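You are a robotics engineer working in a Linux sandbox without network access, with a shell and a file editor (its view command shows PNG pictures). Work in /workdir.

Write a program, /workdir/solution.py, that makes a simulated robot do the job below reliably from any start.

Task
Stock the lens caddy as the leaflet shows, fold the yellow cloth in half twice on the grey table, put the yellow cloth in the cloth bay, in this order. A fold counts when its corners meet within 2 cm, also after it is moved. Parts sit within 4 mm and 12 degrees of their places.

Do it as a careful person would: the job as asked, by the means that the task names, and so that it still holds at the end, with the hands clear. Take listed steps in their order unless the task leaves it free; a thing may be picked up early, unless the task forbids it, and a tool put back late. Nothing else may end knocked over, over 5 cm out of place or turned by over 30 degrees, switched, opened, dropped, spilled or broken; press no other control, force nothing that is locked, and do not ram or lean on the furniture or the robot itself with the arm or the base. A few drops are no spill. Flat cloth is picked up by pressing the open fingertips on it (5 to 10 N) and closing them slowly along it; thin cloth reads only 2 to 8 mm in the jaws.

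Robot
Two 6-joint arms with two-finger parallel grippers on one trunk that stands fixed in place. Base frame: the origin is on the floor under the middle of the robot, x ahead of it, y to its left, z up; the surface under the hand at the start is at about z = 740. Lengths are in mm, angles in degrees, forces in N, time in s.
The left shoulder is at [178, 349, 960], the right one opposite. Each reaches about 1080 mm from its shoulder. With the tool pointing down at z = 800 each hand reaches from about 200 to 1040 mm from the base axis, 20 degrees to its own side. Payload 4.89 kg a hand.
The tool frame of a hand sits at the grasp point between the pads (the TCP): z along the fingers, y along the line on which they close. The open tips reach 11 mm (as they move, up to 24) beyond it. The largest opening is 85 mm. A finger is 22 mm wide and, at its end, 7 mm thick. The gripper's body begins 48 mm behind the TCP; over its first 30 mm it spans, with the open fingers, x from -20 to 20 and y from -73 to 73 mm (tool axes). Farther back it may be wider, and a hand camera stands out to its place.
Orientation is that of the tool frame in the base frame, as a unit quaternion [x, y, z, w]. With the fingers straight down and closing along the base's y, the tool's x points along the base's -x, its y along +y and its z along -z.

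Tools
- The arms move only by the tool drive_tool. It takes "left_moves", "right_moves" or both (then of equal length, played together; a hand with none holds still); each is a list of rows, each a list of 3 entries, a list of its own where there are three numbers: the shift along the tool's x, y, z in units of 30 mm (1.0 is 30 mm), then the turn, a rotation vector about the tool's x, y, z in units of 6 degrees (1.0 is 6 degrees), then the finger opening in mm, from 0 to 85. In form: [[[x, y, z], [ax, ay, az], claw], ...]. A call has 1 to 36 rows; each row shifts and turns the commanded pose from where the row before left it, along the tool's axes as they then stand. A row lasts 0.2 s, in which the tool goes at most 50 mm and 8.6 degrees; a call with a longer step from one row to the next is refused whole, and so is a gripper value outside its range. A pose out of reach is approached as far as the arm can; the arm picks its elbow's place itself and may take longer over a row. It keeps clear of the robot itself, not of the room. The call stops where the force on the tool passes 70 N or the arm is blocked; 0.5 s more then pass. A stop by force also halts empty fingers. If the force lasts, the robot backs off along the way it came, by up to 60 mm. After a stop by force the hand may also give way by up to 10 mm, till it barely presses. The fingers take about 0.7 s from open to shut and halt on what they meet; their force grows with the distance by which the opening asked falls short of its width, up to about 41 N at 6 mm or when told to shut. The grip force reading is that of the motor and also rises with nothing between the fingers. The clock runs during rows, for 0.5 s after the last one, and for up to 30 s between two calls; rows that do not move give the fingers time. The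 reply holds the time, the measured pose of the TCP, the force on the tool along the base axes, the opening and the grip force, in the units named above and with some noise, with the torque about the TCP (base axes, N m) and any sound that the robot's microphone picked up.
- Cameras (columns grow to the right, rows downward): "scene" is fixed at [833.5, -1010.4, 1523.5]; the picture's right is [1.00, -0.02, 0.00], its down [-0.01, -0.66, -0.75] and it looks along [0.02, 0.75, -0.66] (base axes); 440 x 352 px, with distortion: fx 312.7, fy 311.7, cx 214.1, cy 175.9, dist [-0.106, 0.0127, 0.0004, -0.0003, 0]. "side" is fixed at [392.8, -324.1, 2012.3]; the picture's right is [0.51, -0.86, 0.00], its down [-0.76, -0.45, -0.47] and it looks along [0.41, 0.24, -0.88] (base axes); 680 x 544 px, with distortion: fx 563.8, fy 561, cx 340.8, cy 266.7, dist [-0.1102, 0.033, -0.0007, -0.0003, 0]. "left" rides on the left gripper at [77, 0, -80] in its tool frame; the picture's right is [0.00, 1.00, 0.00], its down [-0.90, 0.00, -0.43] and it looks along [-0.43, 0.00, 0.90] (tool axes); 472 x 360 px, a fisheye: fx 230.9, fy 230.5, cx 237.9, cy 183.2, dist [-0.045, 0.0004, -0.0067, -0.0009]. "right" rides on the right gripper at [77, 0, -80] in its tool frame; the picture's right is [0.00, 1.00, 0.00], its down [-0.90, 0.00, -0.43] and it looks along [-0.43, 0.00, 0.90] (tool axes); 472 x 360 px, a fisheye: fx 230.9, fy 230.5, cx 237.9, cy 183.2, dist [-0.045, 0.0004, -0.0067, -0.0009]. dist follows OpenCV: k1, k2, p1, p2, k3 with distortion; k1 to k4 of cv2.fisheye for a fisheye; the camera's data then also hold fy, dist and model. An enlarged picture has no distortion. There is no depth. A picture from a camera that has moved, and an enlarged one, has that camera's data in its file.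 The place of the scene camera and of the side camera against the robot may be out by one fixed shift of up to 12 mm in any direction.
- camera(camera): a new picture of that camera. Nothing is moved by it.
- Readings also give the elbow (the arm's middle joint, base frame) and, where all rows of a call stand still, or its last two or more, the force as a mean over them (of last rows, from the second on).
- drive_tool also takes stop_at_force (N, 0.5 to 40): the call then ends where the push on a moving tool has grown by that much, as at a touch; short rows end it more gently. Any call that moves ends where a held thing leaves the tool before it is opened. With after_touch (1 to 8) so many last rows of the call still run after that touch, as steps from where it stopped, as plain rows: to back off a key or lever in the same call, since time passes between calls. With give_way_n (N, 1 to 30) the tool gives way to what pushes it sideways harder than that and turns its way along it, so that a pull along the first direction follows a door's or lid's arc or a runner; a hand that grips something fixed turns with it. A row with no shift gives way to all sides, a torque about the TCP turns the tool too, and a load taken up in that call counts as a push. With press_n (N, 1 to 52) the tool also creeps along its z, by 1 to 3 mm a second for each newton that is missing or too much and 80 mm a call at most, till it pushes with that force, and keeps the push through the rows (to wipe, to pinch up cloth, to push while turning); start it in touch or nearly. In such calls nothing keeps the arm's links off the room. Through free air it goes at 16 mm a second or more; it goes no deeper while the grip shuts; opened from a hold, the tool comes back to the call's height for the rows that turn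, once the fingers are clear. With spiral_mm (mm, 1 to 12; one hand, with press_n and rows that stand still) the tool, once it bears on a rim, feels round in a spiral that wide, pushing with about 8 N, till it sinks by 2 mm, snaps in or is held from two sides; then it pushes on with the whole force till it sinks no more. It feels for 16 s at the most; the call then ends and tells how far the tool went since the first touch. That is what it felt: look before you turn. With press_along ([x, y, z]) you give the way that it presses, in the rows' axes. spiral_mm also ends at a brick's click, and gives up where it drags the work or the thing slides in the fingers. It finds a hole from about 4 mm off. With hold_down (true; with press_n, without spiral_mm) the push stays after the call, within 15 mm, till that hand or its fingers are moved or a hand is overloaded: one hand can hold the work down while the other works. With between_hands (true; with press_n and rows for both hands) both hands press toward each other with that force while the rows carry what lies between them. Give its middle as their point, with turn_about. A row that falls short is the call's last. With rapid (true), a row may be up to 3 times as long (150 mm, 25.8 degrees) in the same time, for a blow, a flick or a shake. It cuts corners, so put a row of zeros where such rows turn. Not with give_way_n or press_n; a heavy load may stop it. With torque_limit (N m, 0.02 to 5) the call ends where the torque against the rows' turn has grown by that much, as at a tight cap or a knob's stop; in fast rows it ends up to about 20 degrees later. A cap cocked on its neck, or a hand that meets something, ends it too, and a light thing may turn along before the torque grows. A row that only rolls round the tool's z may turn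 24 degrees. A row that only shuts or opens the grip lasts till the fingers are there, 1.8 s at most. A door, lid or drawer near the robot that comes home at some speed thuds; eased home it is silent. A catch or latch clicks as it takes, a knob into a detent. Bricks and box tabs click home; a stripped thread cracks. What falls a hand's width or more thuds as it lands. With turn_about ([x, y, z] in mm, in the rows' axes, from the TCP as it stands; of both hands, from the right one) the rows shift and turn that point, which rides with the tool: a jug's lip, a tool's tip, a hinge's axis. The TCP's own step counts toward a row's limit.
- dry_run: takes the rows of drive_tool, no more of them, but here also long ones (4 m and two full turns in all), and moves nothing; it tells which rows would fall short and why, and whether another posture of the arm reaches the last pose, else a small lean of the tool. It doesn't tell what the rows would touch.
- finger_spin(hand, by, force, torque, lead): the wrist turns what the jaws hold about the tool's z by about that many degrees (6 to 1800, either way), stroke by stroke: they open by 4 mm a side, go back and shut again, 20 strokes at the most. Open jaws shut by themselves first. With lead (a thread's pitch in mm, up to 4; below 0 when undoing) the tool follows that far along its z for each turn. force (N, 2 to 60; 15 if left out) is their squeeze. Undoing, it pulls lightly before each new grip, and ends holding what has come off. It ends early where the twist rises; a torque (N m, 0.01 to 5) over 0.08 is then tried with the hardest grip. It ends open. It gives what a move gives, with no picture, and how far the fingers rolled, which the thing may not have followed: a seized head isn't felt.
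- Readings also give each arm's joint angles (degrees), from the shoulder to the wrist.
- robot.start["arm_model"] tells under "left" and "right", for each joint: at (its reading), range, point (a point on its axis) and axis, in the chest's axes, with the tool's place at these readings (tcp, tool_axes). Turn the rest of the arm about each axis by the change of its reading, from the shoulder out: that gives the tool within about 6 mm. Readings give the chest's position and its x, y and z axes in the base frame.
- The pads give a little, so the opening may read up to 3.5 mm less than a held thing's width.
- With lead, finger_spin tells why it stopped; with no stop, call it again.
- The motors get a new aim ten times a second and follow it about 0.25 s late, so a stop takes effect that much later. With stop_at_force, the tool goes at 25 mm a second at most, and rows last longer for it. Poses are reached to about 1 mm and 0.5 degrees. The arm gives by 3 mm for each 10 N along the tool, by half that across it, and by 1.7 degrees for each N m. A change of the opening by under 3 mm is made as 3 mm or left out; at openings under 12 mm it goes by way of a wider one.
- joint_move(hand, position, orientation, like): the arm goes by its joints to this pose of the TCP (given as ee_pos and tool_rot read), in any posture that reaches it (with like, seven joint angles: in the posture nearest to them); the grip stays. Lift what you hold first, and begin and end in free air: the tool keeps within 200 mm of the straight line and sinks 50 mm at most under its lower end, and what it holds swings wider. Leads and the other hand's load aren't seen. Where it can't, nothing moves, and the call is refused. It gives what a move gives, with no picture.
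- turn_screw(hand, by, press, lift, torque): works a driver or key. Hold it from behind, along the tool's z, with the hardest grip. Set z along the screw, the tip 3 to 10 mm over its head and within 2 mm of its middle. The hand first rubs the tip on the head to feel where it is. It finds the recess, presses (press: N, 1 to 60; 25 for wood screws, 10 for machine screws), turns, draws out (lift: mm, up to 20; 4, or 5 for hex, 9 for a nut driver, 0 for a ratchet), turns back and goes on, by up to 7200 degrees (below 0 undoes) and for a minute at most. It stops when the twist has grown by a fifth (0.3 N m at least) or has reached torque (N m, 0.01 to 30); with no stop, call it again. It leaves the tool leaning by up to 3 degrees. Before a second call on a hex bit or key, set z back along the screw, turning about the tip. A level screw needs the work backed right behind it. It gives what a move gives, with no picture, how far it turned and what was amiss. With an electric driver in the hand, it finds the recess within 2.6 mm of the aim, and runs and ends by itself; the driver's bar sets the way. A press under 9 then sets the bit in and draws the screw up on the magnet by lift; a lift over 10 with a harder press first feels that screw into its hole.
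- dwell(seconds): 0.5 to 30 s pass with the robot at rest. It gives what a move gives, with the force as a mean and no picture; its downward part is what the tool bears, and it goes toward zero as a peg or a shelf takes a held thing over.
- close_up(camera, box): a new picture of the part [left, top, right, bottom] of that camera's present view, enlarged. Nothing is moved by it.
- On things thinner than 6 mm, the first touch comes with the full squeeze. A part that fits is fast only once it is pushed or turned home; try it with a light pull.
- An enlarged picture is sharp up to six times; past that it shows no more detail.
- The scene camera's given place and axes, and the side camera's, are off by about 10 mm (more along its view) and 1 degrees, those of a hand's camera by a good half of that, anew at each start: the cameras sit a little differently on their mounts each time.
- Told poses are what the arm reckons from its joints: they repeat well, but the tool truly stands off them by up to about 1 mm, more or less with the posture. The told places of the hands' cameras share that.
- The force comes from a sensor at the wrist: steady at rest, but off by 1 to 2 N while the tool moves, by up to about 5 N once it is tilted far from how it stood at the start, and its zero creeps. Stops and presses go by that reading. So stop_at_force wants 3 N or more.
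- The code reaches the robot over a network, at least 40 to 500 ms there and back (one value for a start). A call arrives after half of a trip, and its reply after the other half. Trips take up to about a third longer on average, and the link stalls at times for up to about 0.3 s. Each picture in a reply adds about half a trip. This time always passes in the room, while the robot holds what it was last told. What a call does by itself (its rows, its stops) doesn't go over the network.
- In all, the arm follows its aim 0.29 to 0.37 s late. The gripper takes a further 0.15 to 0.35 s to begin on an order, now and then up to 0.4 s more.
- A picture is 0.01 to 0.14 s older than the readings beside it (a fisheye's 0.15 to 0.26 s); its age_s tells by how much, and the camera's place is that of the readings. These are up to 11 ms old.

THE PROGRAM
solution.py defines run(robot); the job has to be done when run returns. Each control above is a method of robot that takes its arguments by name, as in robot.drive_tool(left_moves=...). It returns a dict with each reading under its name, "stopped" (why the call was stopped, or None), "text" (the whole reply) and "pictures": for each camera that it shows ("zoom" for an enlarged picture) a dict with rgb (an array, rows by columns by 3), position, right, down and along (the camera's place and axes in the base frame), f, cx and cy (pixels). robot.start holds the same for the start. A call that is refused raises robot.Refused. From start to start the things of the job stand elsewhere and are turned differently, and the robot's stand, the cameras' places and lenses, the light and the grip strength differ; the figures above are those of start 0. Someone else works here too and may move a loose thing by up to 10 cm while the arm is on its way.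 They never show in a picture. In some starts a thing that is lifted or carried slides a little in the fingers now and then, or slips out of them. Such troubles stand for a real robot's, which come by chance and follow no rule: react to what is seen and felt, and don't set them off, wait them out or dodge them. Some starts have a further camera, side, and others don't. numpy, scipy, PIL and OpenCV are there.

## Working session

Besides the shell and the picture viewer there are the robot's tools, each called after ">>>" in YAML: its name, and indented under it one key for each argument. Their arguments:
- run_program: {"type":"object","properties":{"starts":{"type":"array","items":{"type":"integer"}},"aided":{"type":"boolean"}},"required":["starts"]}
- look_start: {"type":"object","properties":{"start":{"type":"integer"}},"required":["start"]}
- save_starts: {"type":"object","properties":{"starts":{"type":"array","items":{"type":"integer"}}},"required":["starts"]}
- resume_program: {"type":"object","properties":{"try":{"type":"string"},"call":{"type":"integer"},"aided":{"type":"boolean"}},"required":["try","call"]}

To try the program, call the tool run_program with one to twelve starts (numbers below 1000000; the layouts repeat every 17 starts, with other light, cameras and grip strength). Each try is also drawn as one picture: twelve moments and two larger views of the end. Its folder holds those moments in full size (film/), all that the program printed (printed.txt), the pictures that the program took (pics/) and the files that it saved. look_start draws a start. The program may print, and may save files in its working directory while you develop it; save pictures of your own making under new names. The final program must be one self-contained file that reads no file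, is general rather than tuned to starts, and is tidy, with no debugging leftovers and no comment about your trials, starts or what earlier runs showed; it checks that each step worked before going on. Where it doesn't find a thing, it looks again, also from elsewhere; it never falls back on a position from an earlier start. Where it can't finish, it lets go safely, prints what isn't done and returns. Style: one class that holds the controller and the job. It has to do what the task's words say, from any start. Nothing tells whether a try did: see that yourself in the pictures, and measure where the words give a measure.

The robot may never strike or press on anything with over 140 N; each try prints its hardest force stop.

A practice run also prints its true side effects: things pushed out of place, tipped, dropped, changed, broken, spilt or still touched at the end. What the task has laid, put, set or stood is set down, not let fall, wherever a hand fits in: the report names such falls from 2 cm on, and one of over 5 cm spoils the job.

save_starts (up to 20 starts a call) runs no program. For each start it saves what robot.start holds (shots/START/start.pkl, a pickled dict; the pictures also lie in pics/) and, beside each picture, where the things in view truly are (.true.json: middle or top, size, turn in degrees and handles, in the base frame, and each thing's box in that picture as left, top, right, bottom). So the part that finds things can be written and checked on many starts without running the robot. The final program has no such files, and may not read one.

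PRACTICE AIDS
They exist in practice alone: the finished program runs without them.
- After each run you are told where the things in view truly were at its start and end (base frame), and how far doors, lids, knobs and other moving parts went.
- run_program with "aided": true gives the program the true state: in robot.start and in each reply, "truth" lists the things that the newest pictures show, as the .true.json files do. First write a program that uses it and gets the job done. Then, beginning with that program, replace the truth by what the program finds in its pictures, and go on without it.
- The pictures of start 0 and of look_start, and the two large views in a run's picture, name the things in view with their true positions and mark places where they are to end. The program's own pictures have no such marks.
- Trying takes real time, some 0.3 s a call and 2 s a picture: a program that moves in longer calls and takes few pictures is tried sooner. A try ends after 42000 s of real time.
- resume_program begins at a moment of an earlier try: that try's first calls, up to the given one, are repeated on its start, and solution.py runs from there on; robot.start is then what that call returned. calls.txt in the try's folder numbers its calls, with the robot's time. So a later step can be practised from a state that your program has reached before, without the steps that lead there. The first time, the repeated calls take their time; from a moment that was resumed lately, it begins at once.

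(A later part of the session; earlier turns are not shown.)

```bash
cd /workdir && cat build.sh cx.py src/dev.py src/00_head.py src/05_init.py
```

```text
#!/bin/bash
# dev build: ./build.sh main.py
cd /workdir; cat src/[0-9]*.py src/dev.py > lib.py; cat lib.py $1 > solution.py; python3 -m py_compile solution.py && date

def run(robot):
    import os, re, pickle, json, glob
    r = Counted(robot)
    m = re.search(r'start(\d+)', os.getcwd()); S = int(m.group(1)) if m else -1
    resumed = 'arm_model' not in robot.start or robot.start.get('time_s', 0) > 1
    if resumed:
        now = robot.start; r.t0 = now.get('time_s', 0)
        if S < 0:
            S = FORCE_START
        r.start = pickle.load(open('/workdir/shots/%d/start.pkl' % (S % 17), 'rb'))
        seen = {}
        for f in glob.glob('/workdir/shots/%d/pics/*.true.json' % (S % 17)):
            for t in json.load(open(f))['things']: seen[t['name']] = t
        r.seen = {**seen, **r.seen}
    s = Job(r); r.job = s; s.S = S; s.resumed = resumed
    if resumed:
        s.now = now if 'left_ee_pos' in now else r.dwell(seconds=0.5)
        s.opening = {h: (0.0 if s.width(h) < 12 else float(min(85, round(s.width(h))))) for h in HANDS}
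    s.note('cwd', os.getcwd(), resumed, list(robot.start)[:8])
    try: main(s)
    except Job.Unfinished as e: s.note('UNFINISHED', e)
    except Exception as e:
        import traceback; s.note('CRASH', traceback.format_exc())
FORCE_START = 2
    # DEV ONLY
    logf = None
    count = 0
    def note(self, *a, picture=None, shape=None, body=None, image=None, marks=None):
        import time
        if Job.logf is None:
            Job.logf = open("log.txt", "w"); Job.t0 = time.time()
        def f(x):
            if isinstance(x, (float, np.floating)): return "%.2f" % x
            if isinstance(x, np.ndarray): return str(np.round(x.astype(float), 1).tolist()).replace(" ", "")
            return str(x)
        tag = ""
        if picture is not None or image is not None:
            Job.count += 1; tag = "n%03d" % Job.count
            im = image if image is not None else picture["rgb"].copy()
            im = np.ascontiguousarray(im)
            if shape is not None and body is not None:
                pts, _, _ = shape(picture, body)
                for u in self.project(picture, body[0] + body[1].apply(pts)):
                    if np.abs(u).max() < 5000: cv2.circle(im, (int(u[0] * 16), int(u[1] * 16)), 10, (255, 0, 255), -1, cv2.LINE_AA, 4)
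            if marks is not None:
                for u in self.project(picture, np.asarray(marks, float).reshape(-1, 3)):
                    if np.abs(u).max() < 5000: cv2.circle(im, (int(u[0]), int(u[1])), 3, (255, 0, 0), 1)
            cv2.imwrite(tag + "_" + str(a[0]).replace(" ", "_")[:20] + ".jpg", im[..., ::-1], [1, 92])
        print("%5.0f %6.1f c%d" % (time.time() - Job.t0, self.now["time_s"], getattr(self.robot, "calls", 0)), tag, *map(f, a), file=Job.logf, flush=True)
    def keep(self, name, data):
        import pickle
        def slim(x):
            if isinstance(x, dict): return {k: slim(v) for k, v in x.items() if k not in ("tone", "hsv", "open") and not isinstance(k, tuple)}
            if isinstance(x, (list, tuple)): return [slim(v) for v in x]
            return x
        Job.count += 1
        pickle.dump(slim(data), open("k%03d_%s.pkl" % (Job.count, name), "wb"))
    def truth(self, name):
        return getattr(self.robot, "seen", {}).get(name)


class Counted:
    def __init__(s, r):
        s.r, s.calls, s.start, s.Refused, s.seen = r, 0, r.start, r.Refused, {}
        s.take(r.start)
    def take(s, out):
        for t in out.get("truth") or []:
            old = s.seen.get(t["name"])
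            if old and t["name"] == "lens caddy" and getattr(s, "job", None) and (np.abs(np.subtract(t["centre"], old["centre"])).max() > 0.9 or abs(t["yaw"] - old["yaw"]) > 0.9):
                s.job.note("CADDY MOVED", np.subtract(t["centre"], old["centre"]), t["yaw"] - old["yaw"], *[np.array(out.get(h + k, [0])) for h in HANDS for k in ("_ee_pos", "_gripper_width", "_force")])
            s.seen[t["name"]] = t
    def __getattr__(s, k):
        def call(**kw):
            s.calls += 1; out = getattr(s.r, k)(**kw); s.take(out); return out
        return call



def _cl(s, tag=''):
    c = s.truth('yellow cloth')
    if not c: return None
    q = np.array(c['own_corners'])
    s.note('CL', tag, q.astype(int).tolist(), c['top_z'], c['lies_open'], 'sides', np.linalg.norm(q - np.roll(q, 1, 0), axis=1).round(), 'diag', np.linalg.norm(q[:2] - q[2:], axis=1).round())
    return q
def _shot(s, tag, centre, size=420, cams=('scene', 'side')):
    for cam in cams:
        c = s.robot.start['pictures'].get(cam)
        if c is None: continue
        c = s.mounted(c, np.zeros(6)); u = s.project(c, np.array(centre, float)); k = size / 2 * c['f'] / np.linalg.norm(centre - c['eye'])
        H, W = c['rgb'].shape[:2]
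        try: r = s.robot.close_up(camera=cam, box=[int(max(0, u[0] - k)), int(max(0, u[1] - k)), int(min(W, u[0] + k)), int(min(H, u[1] + k))])
        except s.robot.Refused: continue
        s.note(tag + '_' + cam, image=r['pictures']['zoom']['rgb'])
def _hang(s): s.cl('hang'); s.note('widths', s.width('left'), s.width('right')); return True
Job.cl, Job.shot, Job.dev_hang, Job.dev_laid = _cl, _shot, _hang, lambda s: s.cl('laid')
def _setup(s):
    tb = s.truth('grey table'); tc = np.array(tb.get('top', tb.get('centre')))[:2]
    s.table = np.array([tc - [242, 585], tc + [242, 585]]); cd = s.truth('lens caddy')
    s.caddy = np.r_[cd['centre'][:2], TABLE_Z], s.turn(cd['yaw'])
    s.parts = {n: (np.r_[s.truth(n)['centre'][:2], TABLE_Z], Rotation.identity()) for n in PARTS if s.truth(n)}
    s.leaflet = np.r_[tc + [47, -370], TABLE_Z]; s.map_room()
Job.dev_setup = _setup
def _tq(s): return np.array(s.truth('yellow cloth')['own_corners'], float)
def _shake(s, way, amp, n, rows=1):
    out = {}
    for h in s.pinched:
        d = s.attitude(s.pose(h)).inv().apply(np.array(way, float) * amp) / 30
        row = lambda k: [(k * d / rows).tolist(), [0, 0, 0], 0.0]
        out[h] = [row(.5)] * rows + ([row(-1)] * rows + [row(1)] * rows) * n + [row(-.5)] * rows + [row(0)] * 6
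    s.drive(out, rapid=True)
def _flip(s):
    s.facing += 180; s.pinched = {h: (-side, tw - 180, p) for h, (side, tw, p) in s.pinched.items()}
def _view(s, tag):
    c = s.see_cloth(np.array(s.truth('yellow cloth')['centre'])); return c, s.cl('STATE ' + tag)
Job.tq, Job.dev_shake, Job.dev_flip, Job.view = _tq, _shake, _flip, _view
KEEP = 'pinched facing opening mount skews grey table caddy parts stocked free clutter heap'.split()
def _save(s, **more):
    s.now = s.robot.dwell(seconds=0.5)
    import pickle
    pickle.dump({**{k: getattr(s, k) for k in KEEP}, **more}, open('state_%.1f.pkl' % s.now['time_s'], 'wb')); s.note('SAVED')
def _load(s):
    import pickle, glob
    fs = sorted(f for dt in (0, -.1, -.2, -.3, -.4, -.5, -.6, -.7, -.8, -.9, -1.0) for f in glob.glob('/workdir/runs/*_start%d/state_%.1f.pkl' % (s.S, s.robot.t0 + dt)))
    if not fs: return False
    for k, v in pickle.load(open(fs[-1], 'rb')).items(): setattr(s, k, v)
    s.note('LOADED', fs[-1]); return True
Job.save, Job.load = _save, _load
def _free(s, corners):
    q = s.cl('look'); s.note('free corners', *corners, 'err', *[(q[np.linalg.norm(q[:, :2] - c, axis=1).argmin()] - np.r_[c, 740]) for c in corners])
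Job.dev_free = _free
Job.dev_tag = ''
def _trust(s, corner):
    return int(np.linalg.norm(s.tq()[:, :2] - corner['place'], axis=1).min()) if s.truth('yellow cloth') else -1
Job.dev_trust = _trust
def _pairs(s, tag):
    if not s.truth('yellow cloth'): return
    q = s.tq(); d = np.linalg.norm(q[:, None] - q, axis=-1)
    s.note('PAIRS', tag, 'ab %d cd %d | ad %d bc %d | ac %d bd %d' % (d[0, 1], d[2, 3], d[0, 3], d[1, 2], d[0, 2], d[1, 3]))
Job.pairs = _pairs
Job.dev_scoop, Job.dev_lever, Job.dev_limit = 55.0, 50.0, 1e9
Job.dev_late = lambda s: s.now['time_s'] > s.dev_limit
Job.dev_splay, Job.dev_iron, Job.dev_grip, Job.dev_step = 0.25, 3.0, (32.0, 10, 1), lambda s, step: step
def _held(s, name, picture, body, foot, upright):
    t = s.truth(name)
    if not t: return
    mid = s.height(name) / 2 * UP
    s.note('HELD', name, 'true-prior', np.array(t['centre']) - foot - upright.apply(mid), 'true-fit', np.array(t['centre']) - body[0] - body[1].apply(mid), 'tilt true', t.get('tilt'), 'prior', s.tilt((foot, upright)), 'fit', s.tilt(body))
Job.dev_held = _held
Job.dev_press, Job.dev_speed, Job.dev_leans, Job.dev_aside, Job.dev_shots = 4, 8.0, (40, 35, 30), 15.0, ()
def _peek(s, tag):
    if tag in s.dev_shots or 'all' in s.dev_shots:
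        for h in HANDS:
            if np.abs(s.pose(h) - HOME[h]).max() > 50:
                p = s.look(h); s.note(tag + '_' + h, image=p['rgb']); mid = s.tips(h)
        s.shot(tag, mid + [40, 0, 0], 380, ('scene',))
    s.cl(tag); s.pairs(tag)
Job.dev_peek = _peek
def _side(s, side, flaws):
    if s.truth('yellow cloth'): s.note('SIDE', side, np.array(flaws), 'true', np.linalg.norm(s.tq()[None, :, :2] - side[:, None], axis=-1).min(1))
def _free(s, corners, misses, shifts):
    if not s.truth('yellow cloth'): return s.note('free corners', s.folds, 'blunt', np.array(misses), 'shifts', shifts)
    q = s.tq(); s.note('free corners', s.folds, 'blunt', np.array(misses), 'shifts', shifts, 'err', *[(q[np.argsort(np.linalg.norm(q[:, :2] - c, axis=1))[:1 + s.folds]] - np.r_[c, 740]) for c in corners])
Job.dev_side, Job.dev_free = _side, _free
"""Stock the lens caddy, fold the yellow cloth twice and lay it in the cloth bay.

Lengths are in mm and angles in degrees. A hand's pose is the array
[x, y, z, yaw, pitch, roll] in the base frame: at zero angles the fingers point
down, close along y and have the camera behind them; pitch leans the fingers
ahead and roll leans them to the left. A body is a pair (origin, rotation).
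"""
from itertools import combinations, islice, product

import cv2
import numpy as np
from scipy import ndimage
from scipy.optimize import least_squares
from scipy.spatial.transform import Rotation

HANDS = ("left", "right")
WORKER = "left"
SIDE = {"left": 1.0, "right": -1.0}
OTHER = {"left": "right", "right": "left"}
HOME = {hand: np.array([430.0, SIDE[hand] * 480, 1080.0, 0, 0, 0]) for hand in HANDS}
UP = np.array([0.0, 0.0, 1.0])
AROUND = np.vstack([np.eye(3), -np.eye(3)])
FINGERS_DOWN = Rotation.from_quat([0, 1, 0, 0])
TABLE_Z = 740.0
TRAVEL_Z = 930.0
# A carried part's foot passes this high over the table: above the tallest part in its hole.
CARRY = 114.0
# Above this height the window's frame stands out over the table's back edge.
WINDOW_Z, WINDOW_FRAME = 1170.0, 40.0

# The hand's camera: its place and a line of sight that passes the fingers (tool frame).
CAMERA_PLACE = np.array([77.0, 0.0, -80.0])
SIGHT = np.array([-0.17, 0.0, 0.985])
# Yaw, distance, lean and side step of the views that tell how a camera sits on its mount.
CALIBRATION_VIEWS = ((0, 310, 0, 130), (0, 310, 0, -130), (-60, 300, -20, 0), (-125, 220, 0, 0),
                     (0, 215, 0, 0), (0, 330, 25, 0), (70, 300, -15, 0), (125, 220, 0, 0))

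# The arm: tool to wrist, the wrist's two offsets, and the span of the two long links.
WRIST_BACK, WRIST_ASIDE, WRIST_AHEAD, ARM_SPAN = 242.0, 134.0, 100.0, 817.0
# The wrist's first joint has to stay ahead of or above this point, as x and z from the shoulder's axis.
TRUNK_CORNER = np.array([205.0, -100.0])

# Balls (x, y, z in the tool frame, and radius) that fill a nearly shut hand and its camera.
HAND_BALLS = np.array([(0, y, z, radius) for z, aside, radius in ((8, 12, 16), (-20, 22, 22), (-55, 42, 26))
                       for y in (-aside, aside)]
                      + [(0, 0, -100, 46), (0, 0, -145, 46), (50, 0, -92, 26), (80, 0, -87, 32)], float)
ARM_GAP = 25.0
LEANS = [lean for lean in product(range(-48, 49, 8), repeat=2) if np.hypot(*lean) < 52]
# Both hands work best near this place.
WORKPLACE = np.array([450.0, 0.0, TABLE_Z])

# The caddy, in its own frame: x across it, y towards the cloth bay, z up from the table.
CADDY_HALF = np.array([91.0, 158.0])
CADDY_TOP, CADDY_FLOOR, FOAM_TOP = 27.5, 4.0, 22.0
FOAM_MIDDLE = np.array([0.0, -86.0, FOAM_TOP])
BAY_MIDDLE = np.array([0.0, 69.0, CADDY_FLOOR])
BAY_HALF = np.array([87.0, 85.0])

# The parts in the leaflet's order. hole: x, y and radius in the caddy's frame.
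# profile: (height, radius, colour from there on) up the outline of the round part.
# hold: height of the fingertips over the part's foot, and the width that they meet.
# mark: the colour that tells the part from afar, if it has one, and the height of its middle.
PARTS = {
    "spare lens": dict(
        hole=(-55.0, -54.0, 27.0), hold=(26.0, 52.0), mark=("dusky", 32.0),
        profile=[(0, 25, "black"), (2, 26, "black"), (40.5, 26, "black"), (42, 24.5, "brown"),
                 (42, 21, "black"), (38, 21, "any")]),
    "air blower": dict(
        hole=(10.0, -54.0, 21.0), hold=(29.5, 39.0), mark=("orange", 32.0),
        profile=[(0, 17.5, "orange"), (6, 19.5, "orange"), (41.5, 19.5, "orange"), (55, 15.5, "orange"),
                 (63.5, 6.2, "black"), (98, 2, "black")]),
    "wipes tin": dict(
        hole=(64.0, -54.0, 16.0), hold=(34.0, 31.0), mark=(None, 28.0),
        profile=[(0, 15, "steel"), (23.5, 15, "white"), (44, 15, "steel"), (44, 15.5, "steel"),
                 (54, 15.5, "steel"), (56, 14.8, "steel")]),
    "lens fluid bottle": dict(
        hole=(-64.0, -124.0, 17.0), hold=(30.0, 32.0), mark=("green", 34.0),
        profile=[(0, 16, "white"), (20.5, 16, "green"), (47, 16, "white"), (51.5, 16, "white"),
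                 (58.5, 7.5, "green"), (72, 7.5, "green"), (80, 3.5, "green")]),
    "swab tube": dict(
        hole=(-15.0, -124.0, 13.0), hold=(50.0, 26.0), mark=("red", 72.0),
        profile=[(0, 12, "white"), (63.5, 12, "red"), (63.5, 13, "red"), (75, 13, "red"), (76, 12, "red")]),
    "lens brush": dict(
        hole=(27.0, -124.0, 10.0), hold=(28.0, 18.0), mark=("yellow", 22.0),
        profile=[(0, 9, "yellow"), (44, 9, "yellow"), (45, 7.5, "steel"), (57, 7.5, "brown"),
                 (68, 9.5, "brown"), (76, 7.5, "brown")]),
    "inspection torch": dict(
        hole=(68.0, -124.0, 12.0), hold=(44.0, 17.0), mark=("purple", 37.0),
        profile=[(0, 11, "purple"), (17.5, 11, "purple"), (26, 8.5, "purple"), (71, 8.5, "purple"),
                 (74, 7, "purple")]),
}
# The parts are sought this far from the table's left edge.
PARTS_REACH = 800.0
# A part that stops less than this above its place is in its hole and has only slid in the fingers.
SUNK = 9.0
# How far the jaws shut past a part's width to hold it, and open past it to let it go.
SQUEEZE, RELEASE = 5.5, 8.0

# The cloth's side, and the opening with which the fingertips are set on it.
CLOTH, PINCH = 250.0, 32.0
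# How high the hands come in over it, and how far it is drawn along the table.
HOVER, DRAG = 80.0, 45.0
# How high the fingertips hold it where it is drawn along and set down.
LOW = 12.0
# How far the cloth is made to stand out over the table's edge, and how far from its corners it is clamped.
TAB, INSET = 18.0, 14.0
# The opening with which the fingertips slide it, and how far below the table's top the lower one comes in to clamp it.
STRADDLE, UNDER = 80.0, 35.0
# How far before and above the edge that fingertip stands as the jaws shut.
GAP = 3.0
# The hands' way in a fold, as distance from the table's edge, height, and swing from their lean in the clamp:
# till the cloth hangs before the table, till its end has been drawn in, and back over the fold.
FOLD_HANG = ((0, 40, 0), (20, 160, -25), (-25, 270, -35))
FOLD_DRAW = ((-30, 125, -35), (60, 115, -35), (200, 115, -30))
# That leaves its end this far from the edge, and farther by as much as the jaws hold of it.
TRAILING = 25.0
# From there on the distance counts from where the corners meet.
FOLD_BACK = ((110, 115, -25), (55, 85, -12), (22, 50, 0))
FOLD_DOWN = ((10, 28, 0), (4, 10, 0))
# Where a fold is given up: over the edge again to lay it out flat, or, if it has slipped from a hand, up and down over the table.
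LAY_OUT = ((70, 250, -35), (-25, 270, -35), (-30, 125, -35), (40, 50, -35), (215, 24, -40), (240, 10, -45))
SET_DOWN = ((0, 370, -30), (110, 370, -30), (110, 200, -30), (200, 15, -35))
# The hand's way up with the folded cloth.
STOW_LIFT = ((-3, 35, 0), (50, 150, -25), (60, 235, -35))
# The hand's way over the bay's wall: distance from the bay's middle, height and swing.
OVER_WALL = ((120, 235, -35), (120, 150, -35), (110, 110, -35), (50, 70, -28), (-10, 45, -18), (-35, CADDY_FLOOR + 10, -10))
# How often it may be handled: in all, and for one fold before it is laid out anew.
MOST_STEPS, MOST_TRIES = 60, 6

# The leaflet's easel: half its width, its depth, and how far back and up its top edge lies.
EASEL_HALF, EASEL_DEPTH, EASEL_TOP = 210.0, 195.0, np.array([150.0, 0.0, 265.0])

# Hue range, least saturation and least brightness (the table's is 1) of each colour.
COLOURS = {
    "red": (-15, 12, 0.4, 0.3), "orange": (13, 33, 0.55, 0.35), "yellow": (36, 68, 0.36, 0.2),
    "green": (120, 165, 0.29, 0.25), "blue": (200, 236, 0.4, 0.15), "violet": (242, 268, 0.22, 0.05),
    "purple": (272, 320, 0.3, 0.15),
}


class Job:
    """The controller of both arms and the job that they do."""

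    class Unfinished(Exception):
        """A step could not be done."""

    def __init__(self, robot):
        self.robot = robot
        self.now = robot.start
        chest = np.array(self.now["chest position"], float)
        self.shoulder = {hand: chest + self.now["arm_model"][hand]["point"][0] for hand in HANDS}
        self.opening = {hand: 85.0 for hand in HANDS}
        self.mount = {hand: np.zeros(6) for hand in HANDS}
        self.skews = {hand: [] for hand in HANDS}
        self.grey = {hand: np.full(3, 150.0) for hand in HANDS}
        self.lens = {}
        for hand in HANDS:
            pose, picture = self.pose(hand), self.now["pictures"][hand]
            back = self.attitude(pose).inv()
            self.lens[hand] = {**picture, **{key: back.apply(picture[key]) for key in ("right", "down", "along")},
                               "position": CAMERA_PLACE}
        self.table = None
        self.caddy = None
        self.parts = {}
        self.stocked = set()
        self.held = None
        self.in_hand = None
        self.slant = 0.0
        self.heap = np.zeros((0, 3))
        self.leaflet = None
        self.clutter = np.zeros((0, 4))
        self.free = None
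        self.pinched = {}
        self.clamped = {}
        self.facing = 0.0
        self.station = None
        self.span = 0.0
        self.released = []
        self.missed = []
        self.last_area = 0.0
        self.steps = []
        self.folds = 0
        self.open_heading = 0.0
        self.tries = 0
        self.stowed = False
        self.chance = np.random.default_rng(0)
```

```bash
cd /workdir && cat src/10_motion.py src/15_room.py
```

```text
    # ------------------------------------------------------------------ motion

    @staticmethod
    def attitude(pose):
        """The tool's rotation at a pose."""
        return Rotation.from_euler("ZYX", [pose[3], -pose[4], pose[5]], degrees=True) * FINGERS_DOWN

    @staticmethod
    def turn(angle):
        return Rotation.from_euler("z", angle, degrees=True)

    @staticmethod
    def heading(way):
        return np.degrees(np.arctan2(way[1], way[0]))

    @staticmethod
    def unit(way):
        return way / np.maximum(np.linalg.norm(way, axis=-1, keepdims=True), 1e-9)

    @staticmethod
    def wrap(angle, around=0.0):
        return (angle - around + 180.0) % 360.0 - 180.0 + around

    def bearing(self, hand, wrist):
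        """The heading of the arm's plane when its wrist is at that point."""
        out = wrist[:2] - self.shoulder[hand][:2]
        aside = np.arcsin(min(1.0, WRIST_ASIDE / np.linalg.norm(out)))
        return self.heading(out) + SIDE[hand] * np.degrees(aside)

    def pose(self, hand):
        """The measured pose of a hand."""
        return self.pose_of(hand, self.now[hand + "_ee_pos"], Rotation.from_quat(self.now[hand + "_tool_rot"]))

    def pose_of(self, hand, place, rotation):
        yaw, pitch, roll = (rotation * FINGERS_DOWN.inv()).as_euler("ZYX", degrees=True)
        return np.r_[place, self.wrap(yaw, self.bearing(hand, np.asarray(place, float))), -pitch, roll]

    def spare_reach(self, hand, pose):
        """How much farther the arm could stretch at this pose; below zero it can't take it."""
        along = self.attitude(pose).apply(UP)
        wrist = pose[:3] - WRIST_BACK * along
        bearing = self.bearing(hand, wrist)
        if abs(pose[3] - bearing) > 155:
            return -100.0
        aside = self.turn(bearing).apply([0.0, 1.0, 0.0])
        link = wrist - WRIST_AHEAD * self.unit(np.cross(along, aside)) - self.shoulder[hand]
        span = np.linalg.norm(link - (link @ aside) * aside)
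        return min(ARM_SPAN - 10 - span, span - 195, np.max(link[::2] - TRUNK_CORNER))

    def outward(self, hand, point, yaw):
        """The pitch and roll that lean a hand at this yaw away from its shoulder by one degree."""
        return self.turn(-yaw).apply(self.unit((point - self.shoulder[hand]) * [1, 1, 0]))[:2]

    def within_reach(self, hand, pose):
        """The pose, leaning out as far as the arm needs to take it."""
        out = np.r_[0, 0, 0, 0, self.outward(hand, pose[:3], pose[3])]
        return next((pose + more * out for more in range(40) if self.spare_reach(hand, pose + more * out) > -3), pose)

    def drive(self, rows, **options):
        """Plays rows for one or both hands; returns why they were stopped, or None."""
        for first in range(0, len(next(iter(rows.values()))), 36):
            moves = {hand + "_moves": rows[hand][first:first + 36] for hand in rows}
            self.now = self.robot.drive_tool(**moves, **options)
            if self.now["stopped"]:
                self.note("stop", self.now["stopped"][:110])
                return self.now["stopped"]
        return None

    def still(self, hand, count):
        return [[[0, 0, 0], [0, 0, 0], float(self.opening[hand])]] * count

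    def move(self, ways, step=45.0, rest=0, **options):
        """Takes the hands together through their lists of poses, by step mm a row at most.

        Returns why they didn't get to the end, or None.
        """
        at = {hand: self.pose(hand) for hand in ways}
        rows = {hand: [] for hand in ways}
        for goals in zip(*ways.values()):
            legs = [self.within_reach(hand, goal) - at[hand] for hand, goal in zip(ways, goals)]
            count = max(1, *(int(np.ceil(max(np.linalg.norm(leg[:3]) / step, np.abs(leg[3:]).sum() / 8)))
                             for leg in legs))
            for hand, leg in zip(ways, legs):
                for _ in range(count):
                    back = self.attitude(at[hand]).inv()
                    at[hand] = at[hand] + leg / count
                    swing = (back * self.attitude(at[hand])).as_rotvec(degrees=True)
                    rows[hand].append([(back.apply(leg[:3] / count) / 30).tolist(),
                                       (swing / 6).tolist(), float(self.opening[hand])])
        stopped = self.drive({hand: rows[hand] + self.still(hand, rest) for hand in ways}, **options)
        short = max(np.linalg.norm(self.pose(hand)[:3] - at[hand][:3]) for hand in ways)
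        if short > 6 and not stopped: self.note("SHORT", short, *[x for hand in ways for x in (self.pose(hand), at[hand], self.spare_reach(hand, self.pose(hand)))], self.now["text"][:200])  # DEV
        return stopped or ("fell short" if short > 12 else None)

    def go(self, hand, *poses, **options):
        return self.move({hand: poses}, **options)

    def settle(self, hand, pose):
        """Takes up what a move has left between the hand and its goal."""
        for _ in range(3):
            miss = np.abs(self.pose(hand) - pose)
            if miss[:3].max() < 0.3 and miss[3:].max() < 0.3:
                break
            self.go(hand, pose, step=10.0)

    def way_to(self, hand, pose, height):
        """Poses that lead up, across above everything on the table and round the other arm to the pose; or None."""
        here, other = self.pose(hand), self.limbs(OTHER[hand], self.pose(OTHER[hand]))

        def gaps(at):
            balls = self.limbs(hand, at)
            return np.array([self.apart(balls, other), self.apart(balls, self.clutter)])

        least = np.min([[ARM_GAP, 0], np.maximum([5, -20], gaps(pose) - 3), gaps(here) - 3], 0)
        ends = np.array([here, pose], float)
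        ends[:, 2] = np.maximum(ends[:, 2], height)
        cramped = None
        for attempt in range(200):
            back = 20 * (attempt % 10)
            across = list(ends - [back, 0, 0, 0, 0, 0])
            if attempt >= 10:
                detour = np.r_[self.chance.random(3) * [-100, SIDE[hand] * 300, 150], 0, 0, 0]
                across.insert(1, across[0] + self.chance.random() * (ends[1] - ends[0]) + detour)
            way = [self.raised(here, min(70, ends[0, 2] - here[2])), *across, pose]
            reached = all(self.fits(hand, at, -8) for at in self.passed(across))
            if reached or back == 180 and cramped is None:
                if all((gaps(at) > least).all() for at in self.passed([here, *way])):
                    if reached:
                        return way[0 if back else 1:]
                    cramped = way
        return cramped

    @staticmethod
    def passed(way):
        """Poses all along a way."""
        return np.vstack([np.linspace(first, second, 2 + int(np.abs(second - first) @ [1, 1, 1, 3, 4, 4] / 45))
                          for first, second in zip(way, way[1:])])

    def travel(self, hand, pose, height=TRAVEL_Z, **options):
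        """Takes a hand to a pose over everything on the table, parking the other if that is in the way.

        Returns why it didn't get there, or None.
        """
        for _ in range(4):
            way = self.way_to(hand, pose, height)
            if way is not None:
                stopped = self.go(hand, *way, **options)
                if stopped:
                    self.go(hand, self.raised(self.pose(hand), 60))
                return stopped
            aside = self.way_to(OTHER[hand], HOME[OTHER[hand]], TRAVEL_Z)
            self.note("OTHER IN THE WAY", hand, self.pose(hand), pose, self.pose(OTHER[hand]), aside is not None)
            if aside is None:
                self.part_arms()
            else:
                self.go(OTHER[hand], *aside)
        return "blocked"

    def part_arms(self):
        """Draws the arms away from each other in small steps, each towards its own side."""
        for _ in range(6):
            steps = []
            for _ in range(60):
                poses = {hand: self.pose(hand) + np.r_[self.chance.uniform(-35, 35), SIDE[hand] * self.chance.uniform(0, 50),
                                                       self.chance.uniform(0, 20), 0, 0, 0] for hand in HANDS}
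                balls = [self.limbs(*hand) for hand in poses.items()]
                if all(self.fits(*hand, -8) for hand in poses.items()) and self.apart(np.vstack(balls), self.clutter) > 0:
                    steps.append((self.apart(*balls), poses))
            if steps:
                self.move({hand: [pose] for hand, pose in max(steps, key=lambda step: step[0])[1].items()}, step=25.0)

    def stands_at(self, hand, pose):
        return np.abs(self.pose(hand) - pose).max() < 5

    def assemble(self, poses):
        """Takes each hand to its pose, or parks it if it has none; tells whether they are there."""
        for hand in 2 * sorted(HANDS[::-1], key=lambda hand: hand in poses):
            if not self.stands_at(hand, poses.get(hand, HOME[hand])):
                self.travel(hand, poses.get(hand, HOME[hand]))
        return all(self.stands_at(hand, pose) for hand, pose in poses.items())

    @staticmethod
    def raised(pose, by):
        return pose + np.array([0, 0, by, 0, 0, 0.0])

    def jaws(self, openings, rows=2):
        self.opening.update(openings)
        self.drive({hand: self.still(hand, rows) for hand in openings})

    def width(self, hand):
        return self.now[hand + "_gripper_width"]

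    def park(self, hand):
        """Draws a hand back to its own side, out of the other's way and view."""
        if not self.stands_at(hand, HOME[hand]):
            self.travel(hand, HOME[hand])

    # ------------------------------------------------------ room round the hand

    @staticmethod
    def tip_length(opening):
        """How far the fingertips reach beyond the tool point at this opening."""
        return np.interp(opening, [0, 20, 35, 50, 65, 85], [24.3, 23.8, 22.7, 20.7, 17.5, 11.0])

    def hand_boxes(self, opening):
        """Fingers (eight boxes), palm, body and camera as low and high corners in the tool frame."""
        tip, pad = self.tip_length(opening), opening / 2
        finger = [((-11, pad, tip - 18), (11, pad + 8, tip)),
                  ((-13, pad, tip - 36), (13, pad + 15, tip - 18)),
                  ((-18, pad, tip - 50), (18, pad + 24, tip - 36)),
                  ((-20, max(pad - 10, 0), -78), (20, max(pad + 31, 62), tip - 50))]
        mirrored = [((a[0], -b[1], a[2]), (b[0], -a[1], b[2])) for a, b in finger]
        body = [((-20, -40, -78), (20, 40, -48)), ((-42, -50, -200), (42, 50, -78)),
                ((42, -25, -112), (102, 25, -62))]
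        return np.array(finger + mirrored + body, float)

    def corners(self, pose, opening):
        """The corners of the hand's boxes in the base frame."""
        boxes = self.hand_boxes(opening)
        picks = np.indices((2, 2, 2)).reshape(3, -1).T
        return pose[:3] + self.attitude(pose).apply(boxes[:, picks, [0, 1, 2]].reshape(-1, 3))

    def fits(self, hand, pose, margin=0.0, opening=None):
        """Whether the arm can take the pose and stay this far off the wall behind the table."""
        if self.spare_reach(hand, pose) < min(margin, 0):
            return False
        if self.table is None:
            return True
        wrist = pose[:3] - WRIST_BACK * self.attitude(pose).apply(UP)
        points = np.vstack([self.corners(pose, opening or self.opening[hand]), wrist + [70, 0, 60]])
        frame = np.where(points[:, 2] > WINDOW_Z, WINDOW_FRAME, 0.0)
        return (points[:, 0] + frame).max() < self.table[1][0] - margin

    def gap(self, pose, opening, points):
        """The least distance from the hand to any of these points."""
        local = self.attitude(pose).inv().apply(points - pose[:3])
        local = local[np.linalg.norm(local, axis=1) < 230][:, None]
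        boxes = self.hand_boxes(opening)
        outside = np.maximum(np.maximum(boxes[:, 0] - local, local - boxes[:, 1]), 0)
        return np.linalg.norm(outside, axis=-1).min(initial=100.0)
```

```bash
cd /workdir && cat src/20_camera.py src/25_table.py src/30_caddy.py
```

```text
    # ----------------------------------------------------------------- cameras

    @staticmethod
    def project(picture, points):
        """The pixels at which a picture shows these points."""
        seen = (np.asarray(points, float) - picture["eye"]) @ picture["axes"]
        if picture.get("model") == "fisheye":
            aside = np.maximum(np.hypot(seen[..., 0], seen[..., 1]), 1e-9)
            angle = np.minimum(np.arctan2(aside, seen[..., 2]), 1.4)
            scale = angle * np.polyval(np.r_[picture["dist"][::-1], 1.0], angle ** 2) / aside
        else:
            scale = 1 / np.maximum(seen[..., 2], 1e-3)
        focal = np.array([picture["f"], picture.get("fy", picture["f"])])
        return seen[..., :2] * scale[..., None] * focal + [picture["cx"], picture["cy"]]

    @staticmethod
    def sample(image, pixels, outside=0.0):
        """The image's values at these pixels."""
        flat = np.clip(pixels.reshape(-1, 2), -9, 9999).astype(np.float32)
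        grid = np.resize(flat, (len(flat) // 1000 + 1, 1000, 2))
        values = cv2.remap(np.asarray(image, np.float32), grid, None, cv2.INTER_LINEAR,
                           borderValue=(outside,) * 4)
        return values.reshape(-1, *image.shape[2:])[:len(flat)].reshape(*pixels.shape[:-1], *image.shape[2:])

    @staticmethod
    def mounted(picture, mount):
        """The picture with its camera put right by the mount's shift and turn."""
        u, _, v = np.linalg.svd(np.array([picture["right"], picture["down"], picture["along"]]).T)
        axes = u @ v
        return dict(picture, eye=picture["position"] + axes @ mount[:3],
                    axes=axes @ Rotation.from_rotvec(mount[3:], degrees=True).as_matrix())

    def camera_at(self, hand, pose):
        """The hand's camera, without a picture, as it stands at a pose."""
        rotation = self.attitude(pose)
        told = {key: rotation.apply(self.lens[hand][key]) for key in ("position", "right", "down", "along")}
        told["position"] += pose[:3]
        return self.mounted({**self.lens[hand], **told}, self.mount[hand])

    def look(self, hand, points=None):
        """A new picture from a hand's camera, enlarged to the points if any are given."""
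        pose = self.pose(hand)
        box = None
        if points is not None:
            pixels = self.project(self.camera_at(hand, pose), points).reshape(-1, 2)
            low = np.maximum(pixels.min(0) - 3, 0)
            high = np.minimum(pixels.max(0) + 3, self.lens[hand]["rgb"].shape[1::-1])
            if 20 < (high - low).min() and (high - low).max() < 300:
                box = [int(edge) for edge in np.r_[low, high]]
        if box:
            picture = self.robot.close_up(camera=hand, box=box)["pictures"]["zoom"]
        else:
            picture = self.robot.camera(camera=hand)["pictures"][hand]
        return self.develop(hand, picture, pose, self.width(hand))

    def develop(self, hand, picture, pose, opening):
        """Adds to a picture its true camera, what the fingers hide, and colours set by the table's grey."""
        self.skews[hand].append(picture["position"] - pose[:3] - self.attitude(pose).apply(CAMERA_PLACE))
        position = picture["position"] - np.median(self.skews[hand], 0)
        picture = self.mounted(dict(picture, hand=hand, position=position, opening=opening), self.mount[hand])
        rgb = picture["rgb"].astype(np.float32)
        hidden = np.zeros(rgb.shape[:2], np.uint8)
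        if picture.get("model") == "fisheye":
            rows, columns = np.indices(hidden.shape)
            hidden[np.hypot(columns - picture["cx"], rows - picture["cy"]) > 0.99 * picture["f"]] = 1
        margin = 1.5 if self.mount[hand].any() else 6.0
        boxes = self.hand_boxes(opening)[:9]
        boxes[3, 0, 1], boxes[7, 1, 1] = max(boxes[3, 0, 1], 10), min(boxes[7, 1, 1], -10)
        boxes[8, 1, 2] = -55
        for low, high in boxes:
            corners = np.stack(np.meshgrid(*np.linspace(low - margin, high + margin, 4).T), -1).reshape(-1, 3)
            pixels = self.project(picture, pose[:3] + self.attitude(pose).apply(corners))
            cv2.fillConvexPoly(hidden, cv2.convexHull(np.clip(pixels, -3000, 3000).astype(np.int32)), 1)
        picture["open"] = 1.0 - hidden
        shown = rgb[hidden == 0]
        grey = shown[(np.ptp(shown, axis=1) < 0.2 * shown.max(1)) & (shown @ [1, -1.84, 1] > 0) & (shown.max(1) < 250)]
        if len(grey) > 500:
            grey = grey[grey.sum(1) > 0.6 * np.percentile(grey.sum(1), 90)]
            self.grey[hand] = np.maximum(np.median(grey, 0), 30)
        picture["tone"] = cv2.GaussianBlur(rgb, (0, 0), 0.7) / self.grey[hand].astype(np.float32)
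        picture["hsv"] = cv2.cvtColor(picture["tone"], cv2.COLOR_RGB2HSV)
        return picture

    def coloured(self, picture, colour):
        """Which pixels show this colour."""
        hue, saturation, value = np.moveaxis(picture["hsv"], -1, 0)
        if colour in COLOURS:
            first, last, pale, dark = COLOURS[colour]
            sheen = np.clip((value - 0.85) / 0.15, 0, 1) * (colour == "yellow")
            return ((hue - first) % 360 < last - first + 14 * sheen) & (saturation > pale - 0.2 * sheen) & (value > dark)
        if colour == "black":
            return value < 0.47
        if colour == "dusky":
            return (value < 0.34) | self.coloured(picture, "violet")
        if colour == "brown":
            return (value < 0.85) & (saturation < 0.55)
        if colour in ("white", "steel"):
            return (saturation < 0.25) & (value > 0.25)
        return value > -1

    @staticmethod
    def plane(low, high, pitch, z):
        """A level grid of points, indexed by x and then by y."""
        x, y = np.meshgrid(np.arange(low[0], high[0], pitch), np.arange(low[1], high[1], pitch), indexing="ij")
        return np.stack([x, y, np.full(x.shape, float(z))], -1)

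    def share(self, pictures, images, grid):
        """The mean of an image per picture over the pictures that show each grid point, and their count."""
        total, count = np.zeros(grid.shape[:-1]), np.zeros(grid.shape[:-1])
        for picture, image in zip(pictures, images):
            pixels = self.project(picture, grid)
            shown = self.sample(picture["open"], pixels) > 0.99
            total += shown * self.sample(image, pixels)
            count += shown
        return total / np.maximum(count, 1), count

    def viewpoint(self, hand, point, distance, yaw, lean=0.0):
        """The pose at which the camera sees the point from that far, clear of the fingers, or None.

        With no lean the fingers point straight down. The hand leans out as far as reach and wall demand.
        """
        point = np.asarray(point, float)
        yaw = self.wrap(yaw, self.bearing(hand, point))
        out = self.outward(hand, point, yaw)
        for more in range(0, 55, 5):
            pose = np.array([0, 0, 0, yaw, lean + more * out[0], more * out[1]], float)
            pose[:3] = point - self.attitude(pose).apply(distance * SIGHT + CAMERA_PLACE)
            if self.fits(hand, pose, 10) and self.corners(pose, 85.0)[:, 2].min() > TABLE_Z + 115:
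                return pose
        return None

    # ---------------------------------------------------- fitting known shapes

    def drawn(self, picture, body, points, tangents):
        """Pixels and pixel normals of a body's edge points, and the pixels per mm at each."""
        places = body[0] + body[1].apply(points)
        pixels = self.project(picture, places)
        along = self.unit(self.project(picture, places + 0.5 * body[1].apply(tangents)) - pixels)
        normals = np.stack([along[:, 1], -along[:, 0]], -1)
        across = self.unit(np.cross(body[1].apply(tangents), places - picture["eye"]))
        scale = np.abs(np.sum((self.project(picture, places + across) - pixels) * normals, -1))
        return pixels, normals, np.maximum(scale, 0.1)

    def edge_strength(self, picture, pixels, normals, blur):
        """How clearly, from 0 to 1, the picture has an edge across each normal."""
        key = ("tensor", round(blur, 1))
        if key not in picture:
            smooth = cv2.GaussianBlur(np.log(picture["tone"] + 0.12), (0, 0), max(0.6, 0.6 * blur))
            dy, dx = np.gradient(smooth, axis=(0, 1))
            tensor = np.stack([(dx * dx).sum(-1), (dx * dy).sum(-1), (dy * dy).sum(-1)], -1)
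            picture[key] = cv2.GaussianBlur(tensor, (0, 0), max(0.5, 0.5 * blur)) * (1.5 + blur) ** 2
        xx, xy, yy = np.moveaxis(self.sample(picture[key], pixels), -1, 0)
        across = xx * normals[..., 0] ** 2 + 2 * xy * normals[..., 0] * normals[..., 1] + yy * normals[..., 1] ** 2
        step = np.sqrt(np.maximum(across, 0)) - np.sqrt(np.maximum(xx + yy - across, 0))
        return np.maximum(step, 0) / (np.abs(step) + 0.12)

    def sweep(self, picture, shape, body, shifts, pitch):
        """How well the shape fits the picture at each of these shifts from the body's place."""
        points, tangents, patches = shape(picture, body)
        _, normals, scale = self.drawn(picture, body, points, tangents)
        pixels = self.project(picture, body[0] + shifts[:, None] + body[1].apply(points))
        shown = self.sample(picture["open"], pixels) > 0.99
        strength = self.edge_strength(picture, pixels, normals, 0.5 * pitch * np.median(scale))
        score = np.where(shown, strength, 0.15).mean(1)
        right = []
        for colour, places in patches.items():
            pixels = self.project(picture, body[0] + shifts[:, None] + body[1].apply(places))
            shown = self.sample(picture["open"], pixels) > 0.99
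            right.append(np.where(shown, self.sample(self.coloured(picture, colour), pixels), 0.5).mean(1))
        return score * np.mean(right, 0) ** 2 if right else score

    def search(self, picture, shape, body, span, pitch):
        """The best fit of the shape within span of the body's place, and its score."""
        shifts = self.plane((-span, -span), (span + 0.1, span + 0.1), pitch, 0).reshape(-1, 3)
        scores = self.sweep(picture, shape, body, shifts, pitch)
        return (body[0] + shifts[scores.argmax()], body[1]), scores.max()

    def match(self, picture, shape, body, reach):
        """Pairs the shape's edge points with the nearest clear edges within reach mm of them."""
        points, tangents, _ = shape(picture, body)
        pixels, normals, scale = self.drawn(picture, body, points, tangents)
        offsets = np.linspace(-1, 1, 41) * (reach * scale[:, None] + 1.5)
        line = pixels[:, None] + offsets[..., None] * normals[:, None]
        aside = normals[:, None, ::-1] * [1, -1]
        strip = sum(self.sample(picture["tone"], line + k * aside) for k in (-1.5, 0, 1.5)) / 3
        slope = np.linalg.norm(ndimage.gaussian_filter1d(strip, 1.5, axis=1, order=1), axis=-1)
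        slope /= (strip.mean((1, 2))[:, None] + 0.12) * np.diff(offsets)[:, :1]
        peak = (slope > np.roll(slope, 1, 1)) & (slope >= np.roll(slope, -1, 1))
        peak[:, [0, -1]] = False
        best = (slope * peak * np.exp(-np.linspace(-1.3, 1.3, 41) ** 2)).argmax(1)
        index = np.arange(len(points))
        shown = self.sample(picture["open"], line).min(1) > 0.99
        found = shown & peak[index, best] & (slope[index, best] > 0.03)
        return dict(picture=picture, points=points[found], pixels=line[index, best][found],
                    normals=normals[found] / scale[found, None], shown=shown.sum())

    def solve(self, matches, body, slack, axes=Rotation.identity()):
        """Moves the body, by about slack along and about the axes, onto its matched edges.

        With twelve slacks the camera's mount is fitted too. Returns the body and how
        much of its visible outline lies on edges.
        """
        slack = np.asarray(slack, float)
        free = slack > 0
        hand = matches[0]["picture"]["hand"]

        def unpack(values):
            change = np.zeros(len(slack))
            change[free] = values * slack[free]
            swing = Rotation.from_rotvec(axes.apply(change[3:6]), degrees=True)
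            return (body[0] + axes.apply(change[:3]), swing * body[1]), change[6:]

        def misses(values):
            moved, mount = unpack(values)
            out = []
            for pair in matches:
                picture = self.mounted(pair["picture"], mount) if len(mount) else pair["picture"]
                pixels = self.project(picture, moved[0] + moved[1].apply(pair["points"]).reshape(-1, 3))
                out.append(np.sum((pixels - pair["pixels"]) * pair["normals"], -1))
            return np.concatenate(out + [0.3 * values])

        if sum(len(pair["points"]) for pair in matches) < 12:
            return body, 0.0
        rough = least_squares(misses, np.zeros(free.sum()), loss="soft_l1", f_scale=0.3)
        fine = least_squares(misses, rough.x, loss="cauchy", f_scale=0.3)
        moved, mount = unpack(fine.x)
        if len(mount):
            self.mount[hand] = mount
        pixel = np.concatenate([np.linalg.norm(pair["normals"], axis=-1) for pair in matches])
        close = np.sum(np.abs(fine.fun[:-free.sum()]) < np.maximum(0.7, pixel))
        return moved, close / sum(pair["shown"] for pair in matches)

    def align(self, picture, shape, body, slack, reaches=(2.5, 1.2), axes=Rotation.identity()):
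        """Fits the shape to the picture's edges from close by."""
        quality = 0.0
        for reach in reaches:
            body, quality = self.solve([self.match(picture, shape, body, reach)], body, slack, axes)
        return body, quality

    # --------------------------------------------------------------- the table

    def survey(self, hand, views):
        """Pictures of the table from high above, for views given as x, y and lean."""
        pictures = []
        for x, y, lean in views:
            pose = self.viewpoint(hand, [x, y, TABLE_Z], 420, 0, lean)
            if pose is not None and not self.travel(hand, pose, rest=2):
                pictures.append(self.look(hand))
                if self.held:
                    self.carried()
                    pictures[-1] = self.without(pictures[-1], [self.held])
        return pictures

    def spot_table(self, pictures):
        """The low and high corner of the table's top, or None."""
        grid = self.plane((250, -1000), (1300, 800), 4.0, TABLE_Z)
        grey = [(picture["hsv"][..., 1] < 0.13) & (picture["hsv"][..., 2] > 0.55)
                & (picture["tone"] @ [1, -1.88, 1] > 0) for picture in pictures]
        top = self.share(pictures, grey, grid)[0]
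        bounds = np.zeros((2, 2))
        for axis, least in ((1, 800), (0, 380)):
            steps = ndimage.gaussian_filter1d(top.sum(1 - axis), 1.0, order=1)
            line = grid[..., axis].mean(1 - axis)
            pairs = (steps[:, None] - steps) * (line - line[:, None] > least)
            bounds[:, axis] = line[list(np.unravel_index(pairs.argmax(), pairs.shape))]
            top *= np.abs(grid[..., 1] - (bounds[1, 1] - 300)) < 300
        return bounds if pairs.max() > 20 else None

    def find_table(self):
        """Finds the table's top from above, with both hands' cameras."""
        for _ in range(2):
            pictures = self.survey("right", [(560, -400, 0), (820, -330, 26)])
            self.park("right")
            pictures += self.survey("left", [(560, 30, 0), (560, 330, 0), (840, 330, 26), (840, 30, 26)])
            self.table = self.spot_table(pictures)
            if self.table is not None:
                return
        raise self.Unfinished("the table was not found")

    def overview(self, hand):
        """Pictures of the table from a hand's side."""
        self.park(OTHER[hand])
        self.opening[hand] = self.opening[hand] if self.held else 85.0
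        (front, right), (back, left) = self.table
        lanes = left - np.array([110, 370, 630]) if hand == "left" else right + np.array([260, 520])
        near, far = [[(x, y, lean) for y in lanes] for x, lean in ((front + 110, 0), (back - 150, 10))]
        return self.survey(hand, near + far[::-1])

    def spot_leaflet(self, pictures):
        """The middle of the lower edge of the leaflet on its easel, or None."""
        foot = np.array([[0, -EASEL_HALF, 2], [0, EASEL_HALF, 2]])
        corners = np.vstack([foot, foot[::-1] + EASEL_TOP])
        sides = np.roll(corners, -1, 0) - corners
        points = (corners + np.linspace(0.05, 0.95, 20)[:, None, None] * sides).reshape(-1, 3)
        outline = points, np.tile(self.unit(sides), (20, 1)), {}
        shifts = self.plane((-50, -50), (50, 50), 5.0, 0).reshape(-1, 3)
        best, most = None, 0.3
        for place in self.plane(self.table[0] + [50, 200], self.table[1] - [100, 150], 100.0, TABLE_Z).reshape(-1, 3):
            body = place, Rotation.identity()
            scores = np.mean([self.sweep(picture, lambda *_: outline, body, shifts, 5.0) for picture in pictures], 0)
            if scores.max() > most:
                best, most = place + shifts[scores.argmax()], scores.max()
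        self.note("leaflet", best, most)
        return best

    # --------------------------------------------------------------- the caddy

    def in_caddy(self, point):
        return self.caddy[0] + self.caddy[1].apply(point)

    def hole(self, name):
        """Where a part's foot stands when it is in its hole."""
        return self.in_caddy([*PARTS[name]["hole"][:2], CADDY_FLOOR])

    def caddy_shape(self, picture, body):
        """The rims of the empty holes and the walls' upper edges."""
        points, tangents = [], []
        for name, part in PARTS.items():
            if name not in self.stocked:
                x, y, radius = part["hole"]
                angle = np.linspace(0, 2 * np.pi, 40, endpoint=False)
                ring = np.stack([np.cos(angle), np.sin(angle), 0 * angle], -1)
                points.append([x, y, FOAM_TOP] + radius * ring)
                tangents.append(np.cross(UP, ring))
        eye = body[1].inv().apply(picture["eye"] - body[0])
        for axis in (0, 1):
            for sign in (-1, 1):
                wall = np.zeros((int(CADDY_HALF[1 - axis] / 8), 3))
                wall[:, axis] = sign * CADDY_HALF[axis]
                wall[:, 1 - axis] = np.linspace(-0.95, 0.95, len(wall)) * CADDY_HALF[1 - axis]
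                wall[:, 2] = CADDY_TOP if sign * eye[axis] < CADDY_HALF[axis] else 0.5
                points.append(wall)
                tangents.append(np.tile(np.eye(3)[1 - axis], (len(wall), 1)))
        return np.concatenate(points), np.concatenate(tangents), {}

    def spot_caddy(self, pictures):
        """The caddy's rough place from its blue bay and dark foam, or None."""
        grid = self.plane(self.table[0] - 30, self.table[1] + 30, 5.0, TABLE_Z + 20)
        blue = [self.coloured(picture, "blue") | self.stowed & self.coloured(picture, "yellow") for picture in pictures]
        dark = [tint | (picture["hsv"][..., 2] < 0.62) for tint, picture in zip(blue, pictures)]
        blue, dark = (self.share(pictures, masks, grid)[0].astype(np.float32) for masks in (blue, dark))
        around = self.plane((-200, -200), (201, 201), 5.0, 0)
        best, most = None, 0.75
        for angle in range(0, 360, 3):
            local = self.turn(-angle).apply(around.reshape(-1, 3))[:, :2].reshape(*around.shape[:2], 2)
            outside = (np.abs(local) - CADDY_HALF).max(-1)
            bay, foam = (outside < 0) & (local[..., 1] > -15), (outside < 0) & (local[..., 1] < -15)
            rim = (outside > 4) & (outside < 20)
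            score = (cv2.filter2D(blue, -1, bay / bay.sum() - 0.5 * foam / foam.sum() - 0.5 * rim / rim.sum())
                     + cv2.filter2D(dark, -1, 0.7 * (foam / foam.sum() - rim / rim.sum())))
            if score.max() > most:
                most = score.max()
                best = grid.reshape(-1, 3)[score.argmax()] * [1, 1, 0] + TABLE_Z * UP, self.turn(angle)
        self.note("spot caddy", most)
        return best

    def fit_caddy(self, picture, span):
        """The caddy as a picture shows it, within span of where it was, and the fit's quality."""
        turns = [self.turn(angle) * self.caddy[1] for angle in ((-2.5, 0, 2.5) if span > 6 else (0,))]
        body, _ = max((self.search(picture, self.caddy_shape, (self.caddy[0], rotation), span, 2.0)
                       for rotation in turns), key=lambda found: found[1])
        slack = [3, 3, 0, 0, 0, 2 if span > 6 else 0.2] if self.mount[picture["hand"]].any() else [3, 3, 5, 0.5, 0.5, 2]
        return self.align(picture, self.caddy_shape, body, slack, (3.0, 1.5, 1.0))

    def foam_corners(self):
        return self.in_caddy([[x, y, FOAM_TOP] for x in (-102, 102) for y in (-168, -8)])

    def calibrate(self, hand):
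        """Finds how the hand's camera sits on its mount, from views of the caddy's holes."""
        self.opening[hand] = 85.0
        matches = []
        for yaw, distance, lean, aside in CALIBRATION_VIEWS:
            middle = self.in_caddy(FOAM_MIDDLE)
            yaw += self.bearing(hand, middle)
            poses = (self.viewpoint(hand, middle + self.turn(yaw).apply([0, aside, 0]), distance + more, yaw, lean)
                     for more in range(0, 200, 25))
            pose = next((pose for pose in poses if pose is not None), None)
            if pose is None or self.travel(hand, pose, TABLE_Z + 160, rest=2):
                continue
            picture = self.look(hand, self.foam_corners())
            body, quality = self.fit_caddy(picture, 26)
            if quality > 0.55:
                matches.append(self.match(picture, self.caddy_shape, body, 1.0))
        if len(matches) < 4:
            return False
        slack = [20, 20, 0, 0, 0, 5, 1, 1, 1, 0.12, 0.12, 0.12]
        body, quality = self.solve(matches, self.caddy, slack)
        matches = [self.match(self.mounted(pair["picture"], self.mount[hand]), self.caddy_shape, body, 1.0)
                   for pair in matches]
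        body, quality = self.solve(matches, body, slack)
        self.note("calibration", hand, self.mount[hand], quality, body[0], body[1].as_euler("ZYX", degrees=True)[0])
        if quality < 0.65:
            self.mount[hand] = np.zeros(6)
            return False
        self.caddy = body
        return True
```

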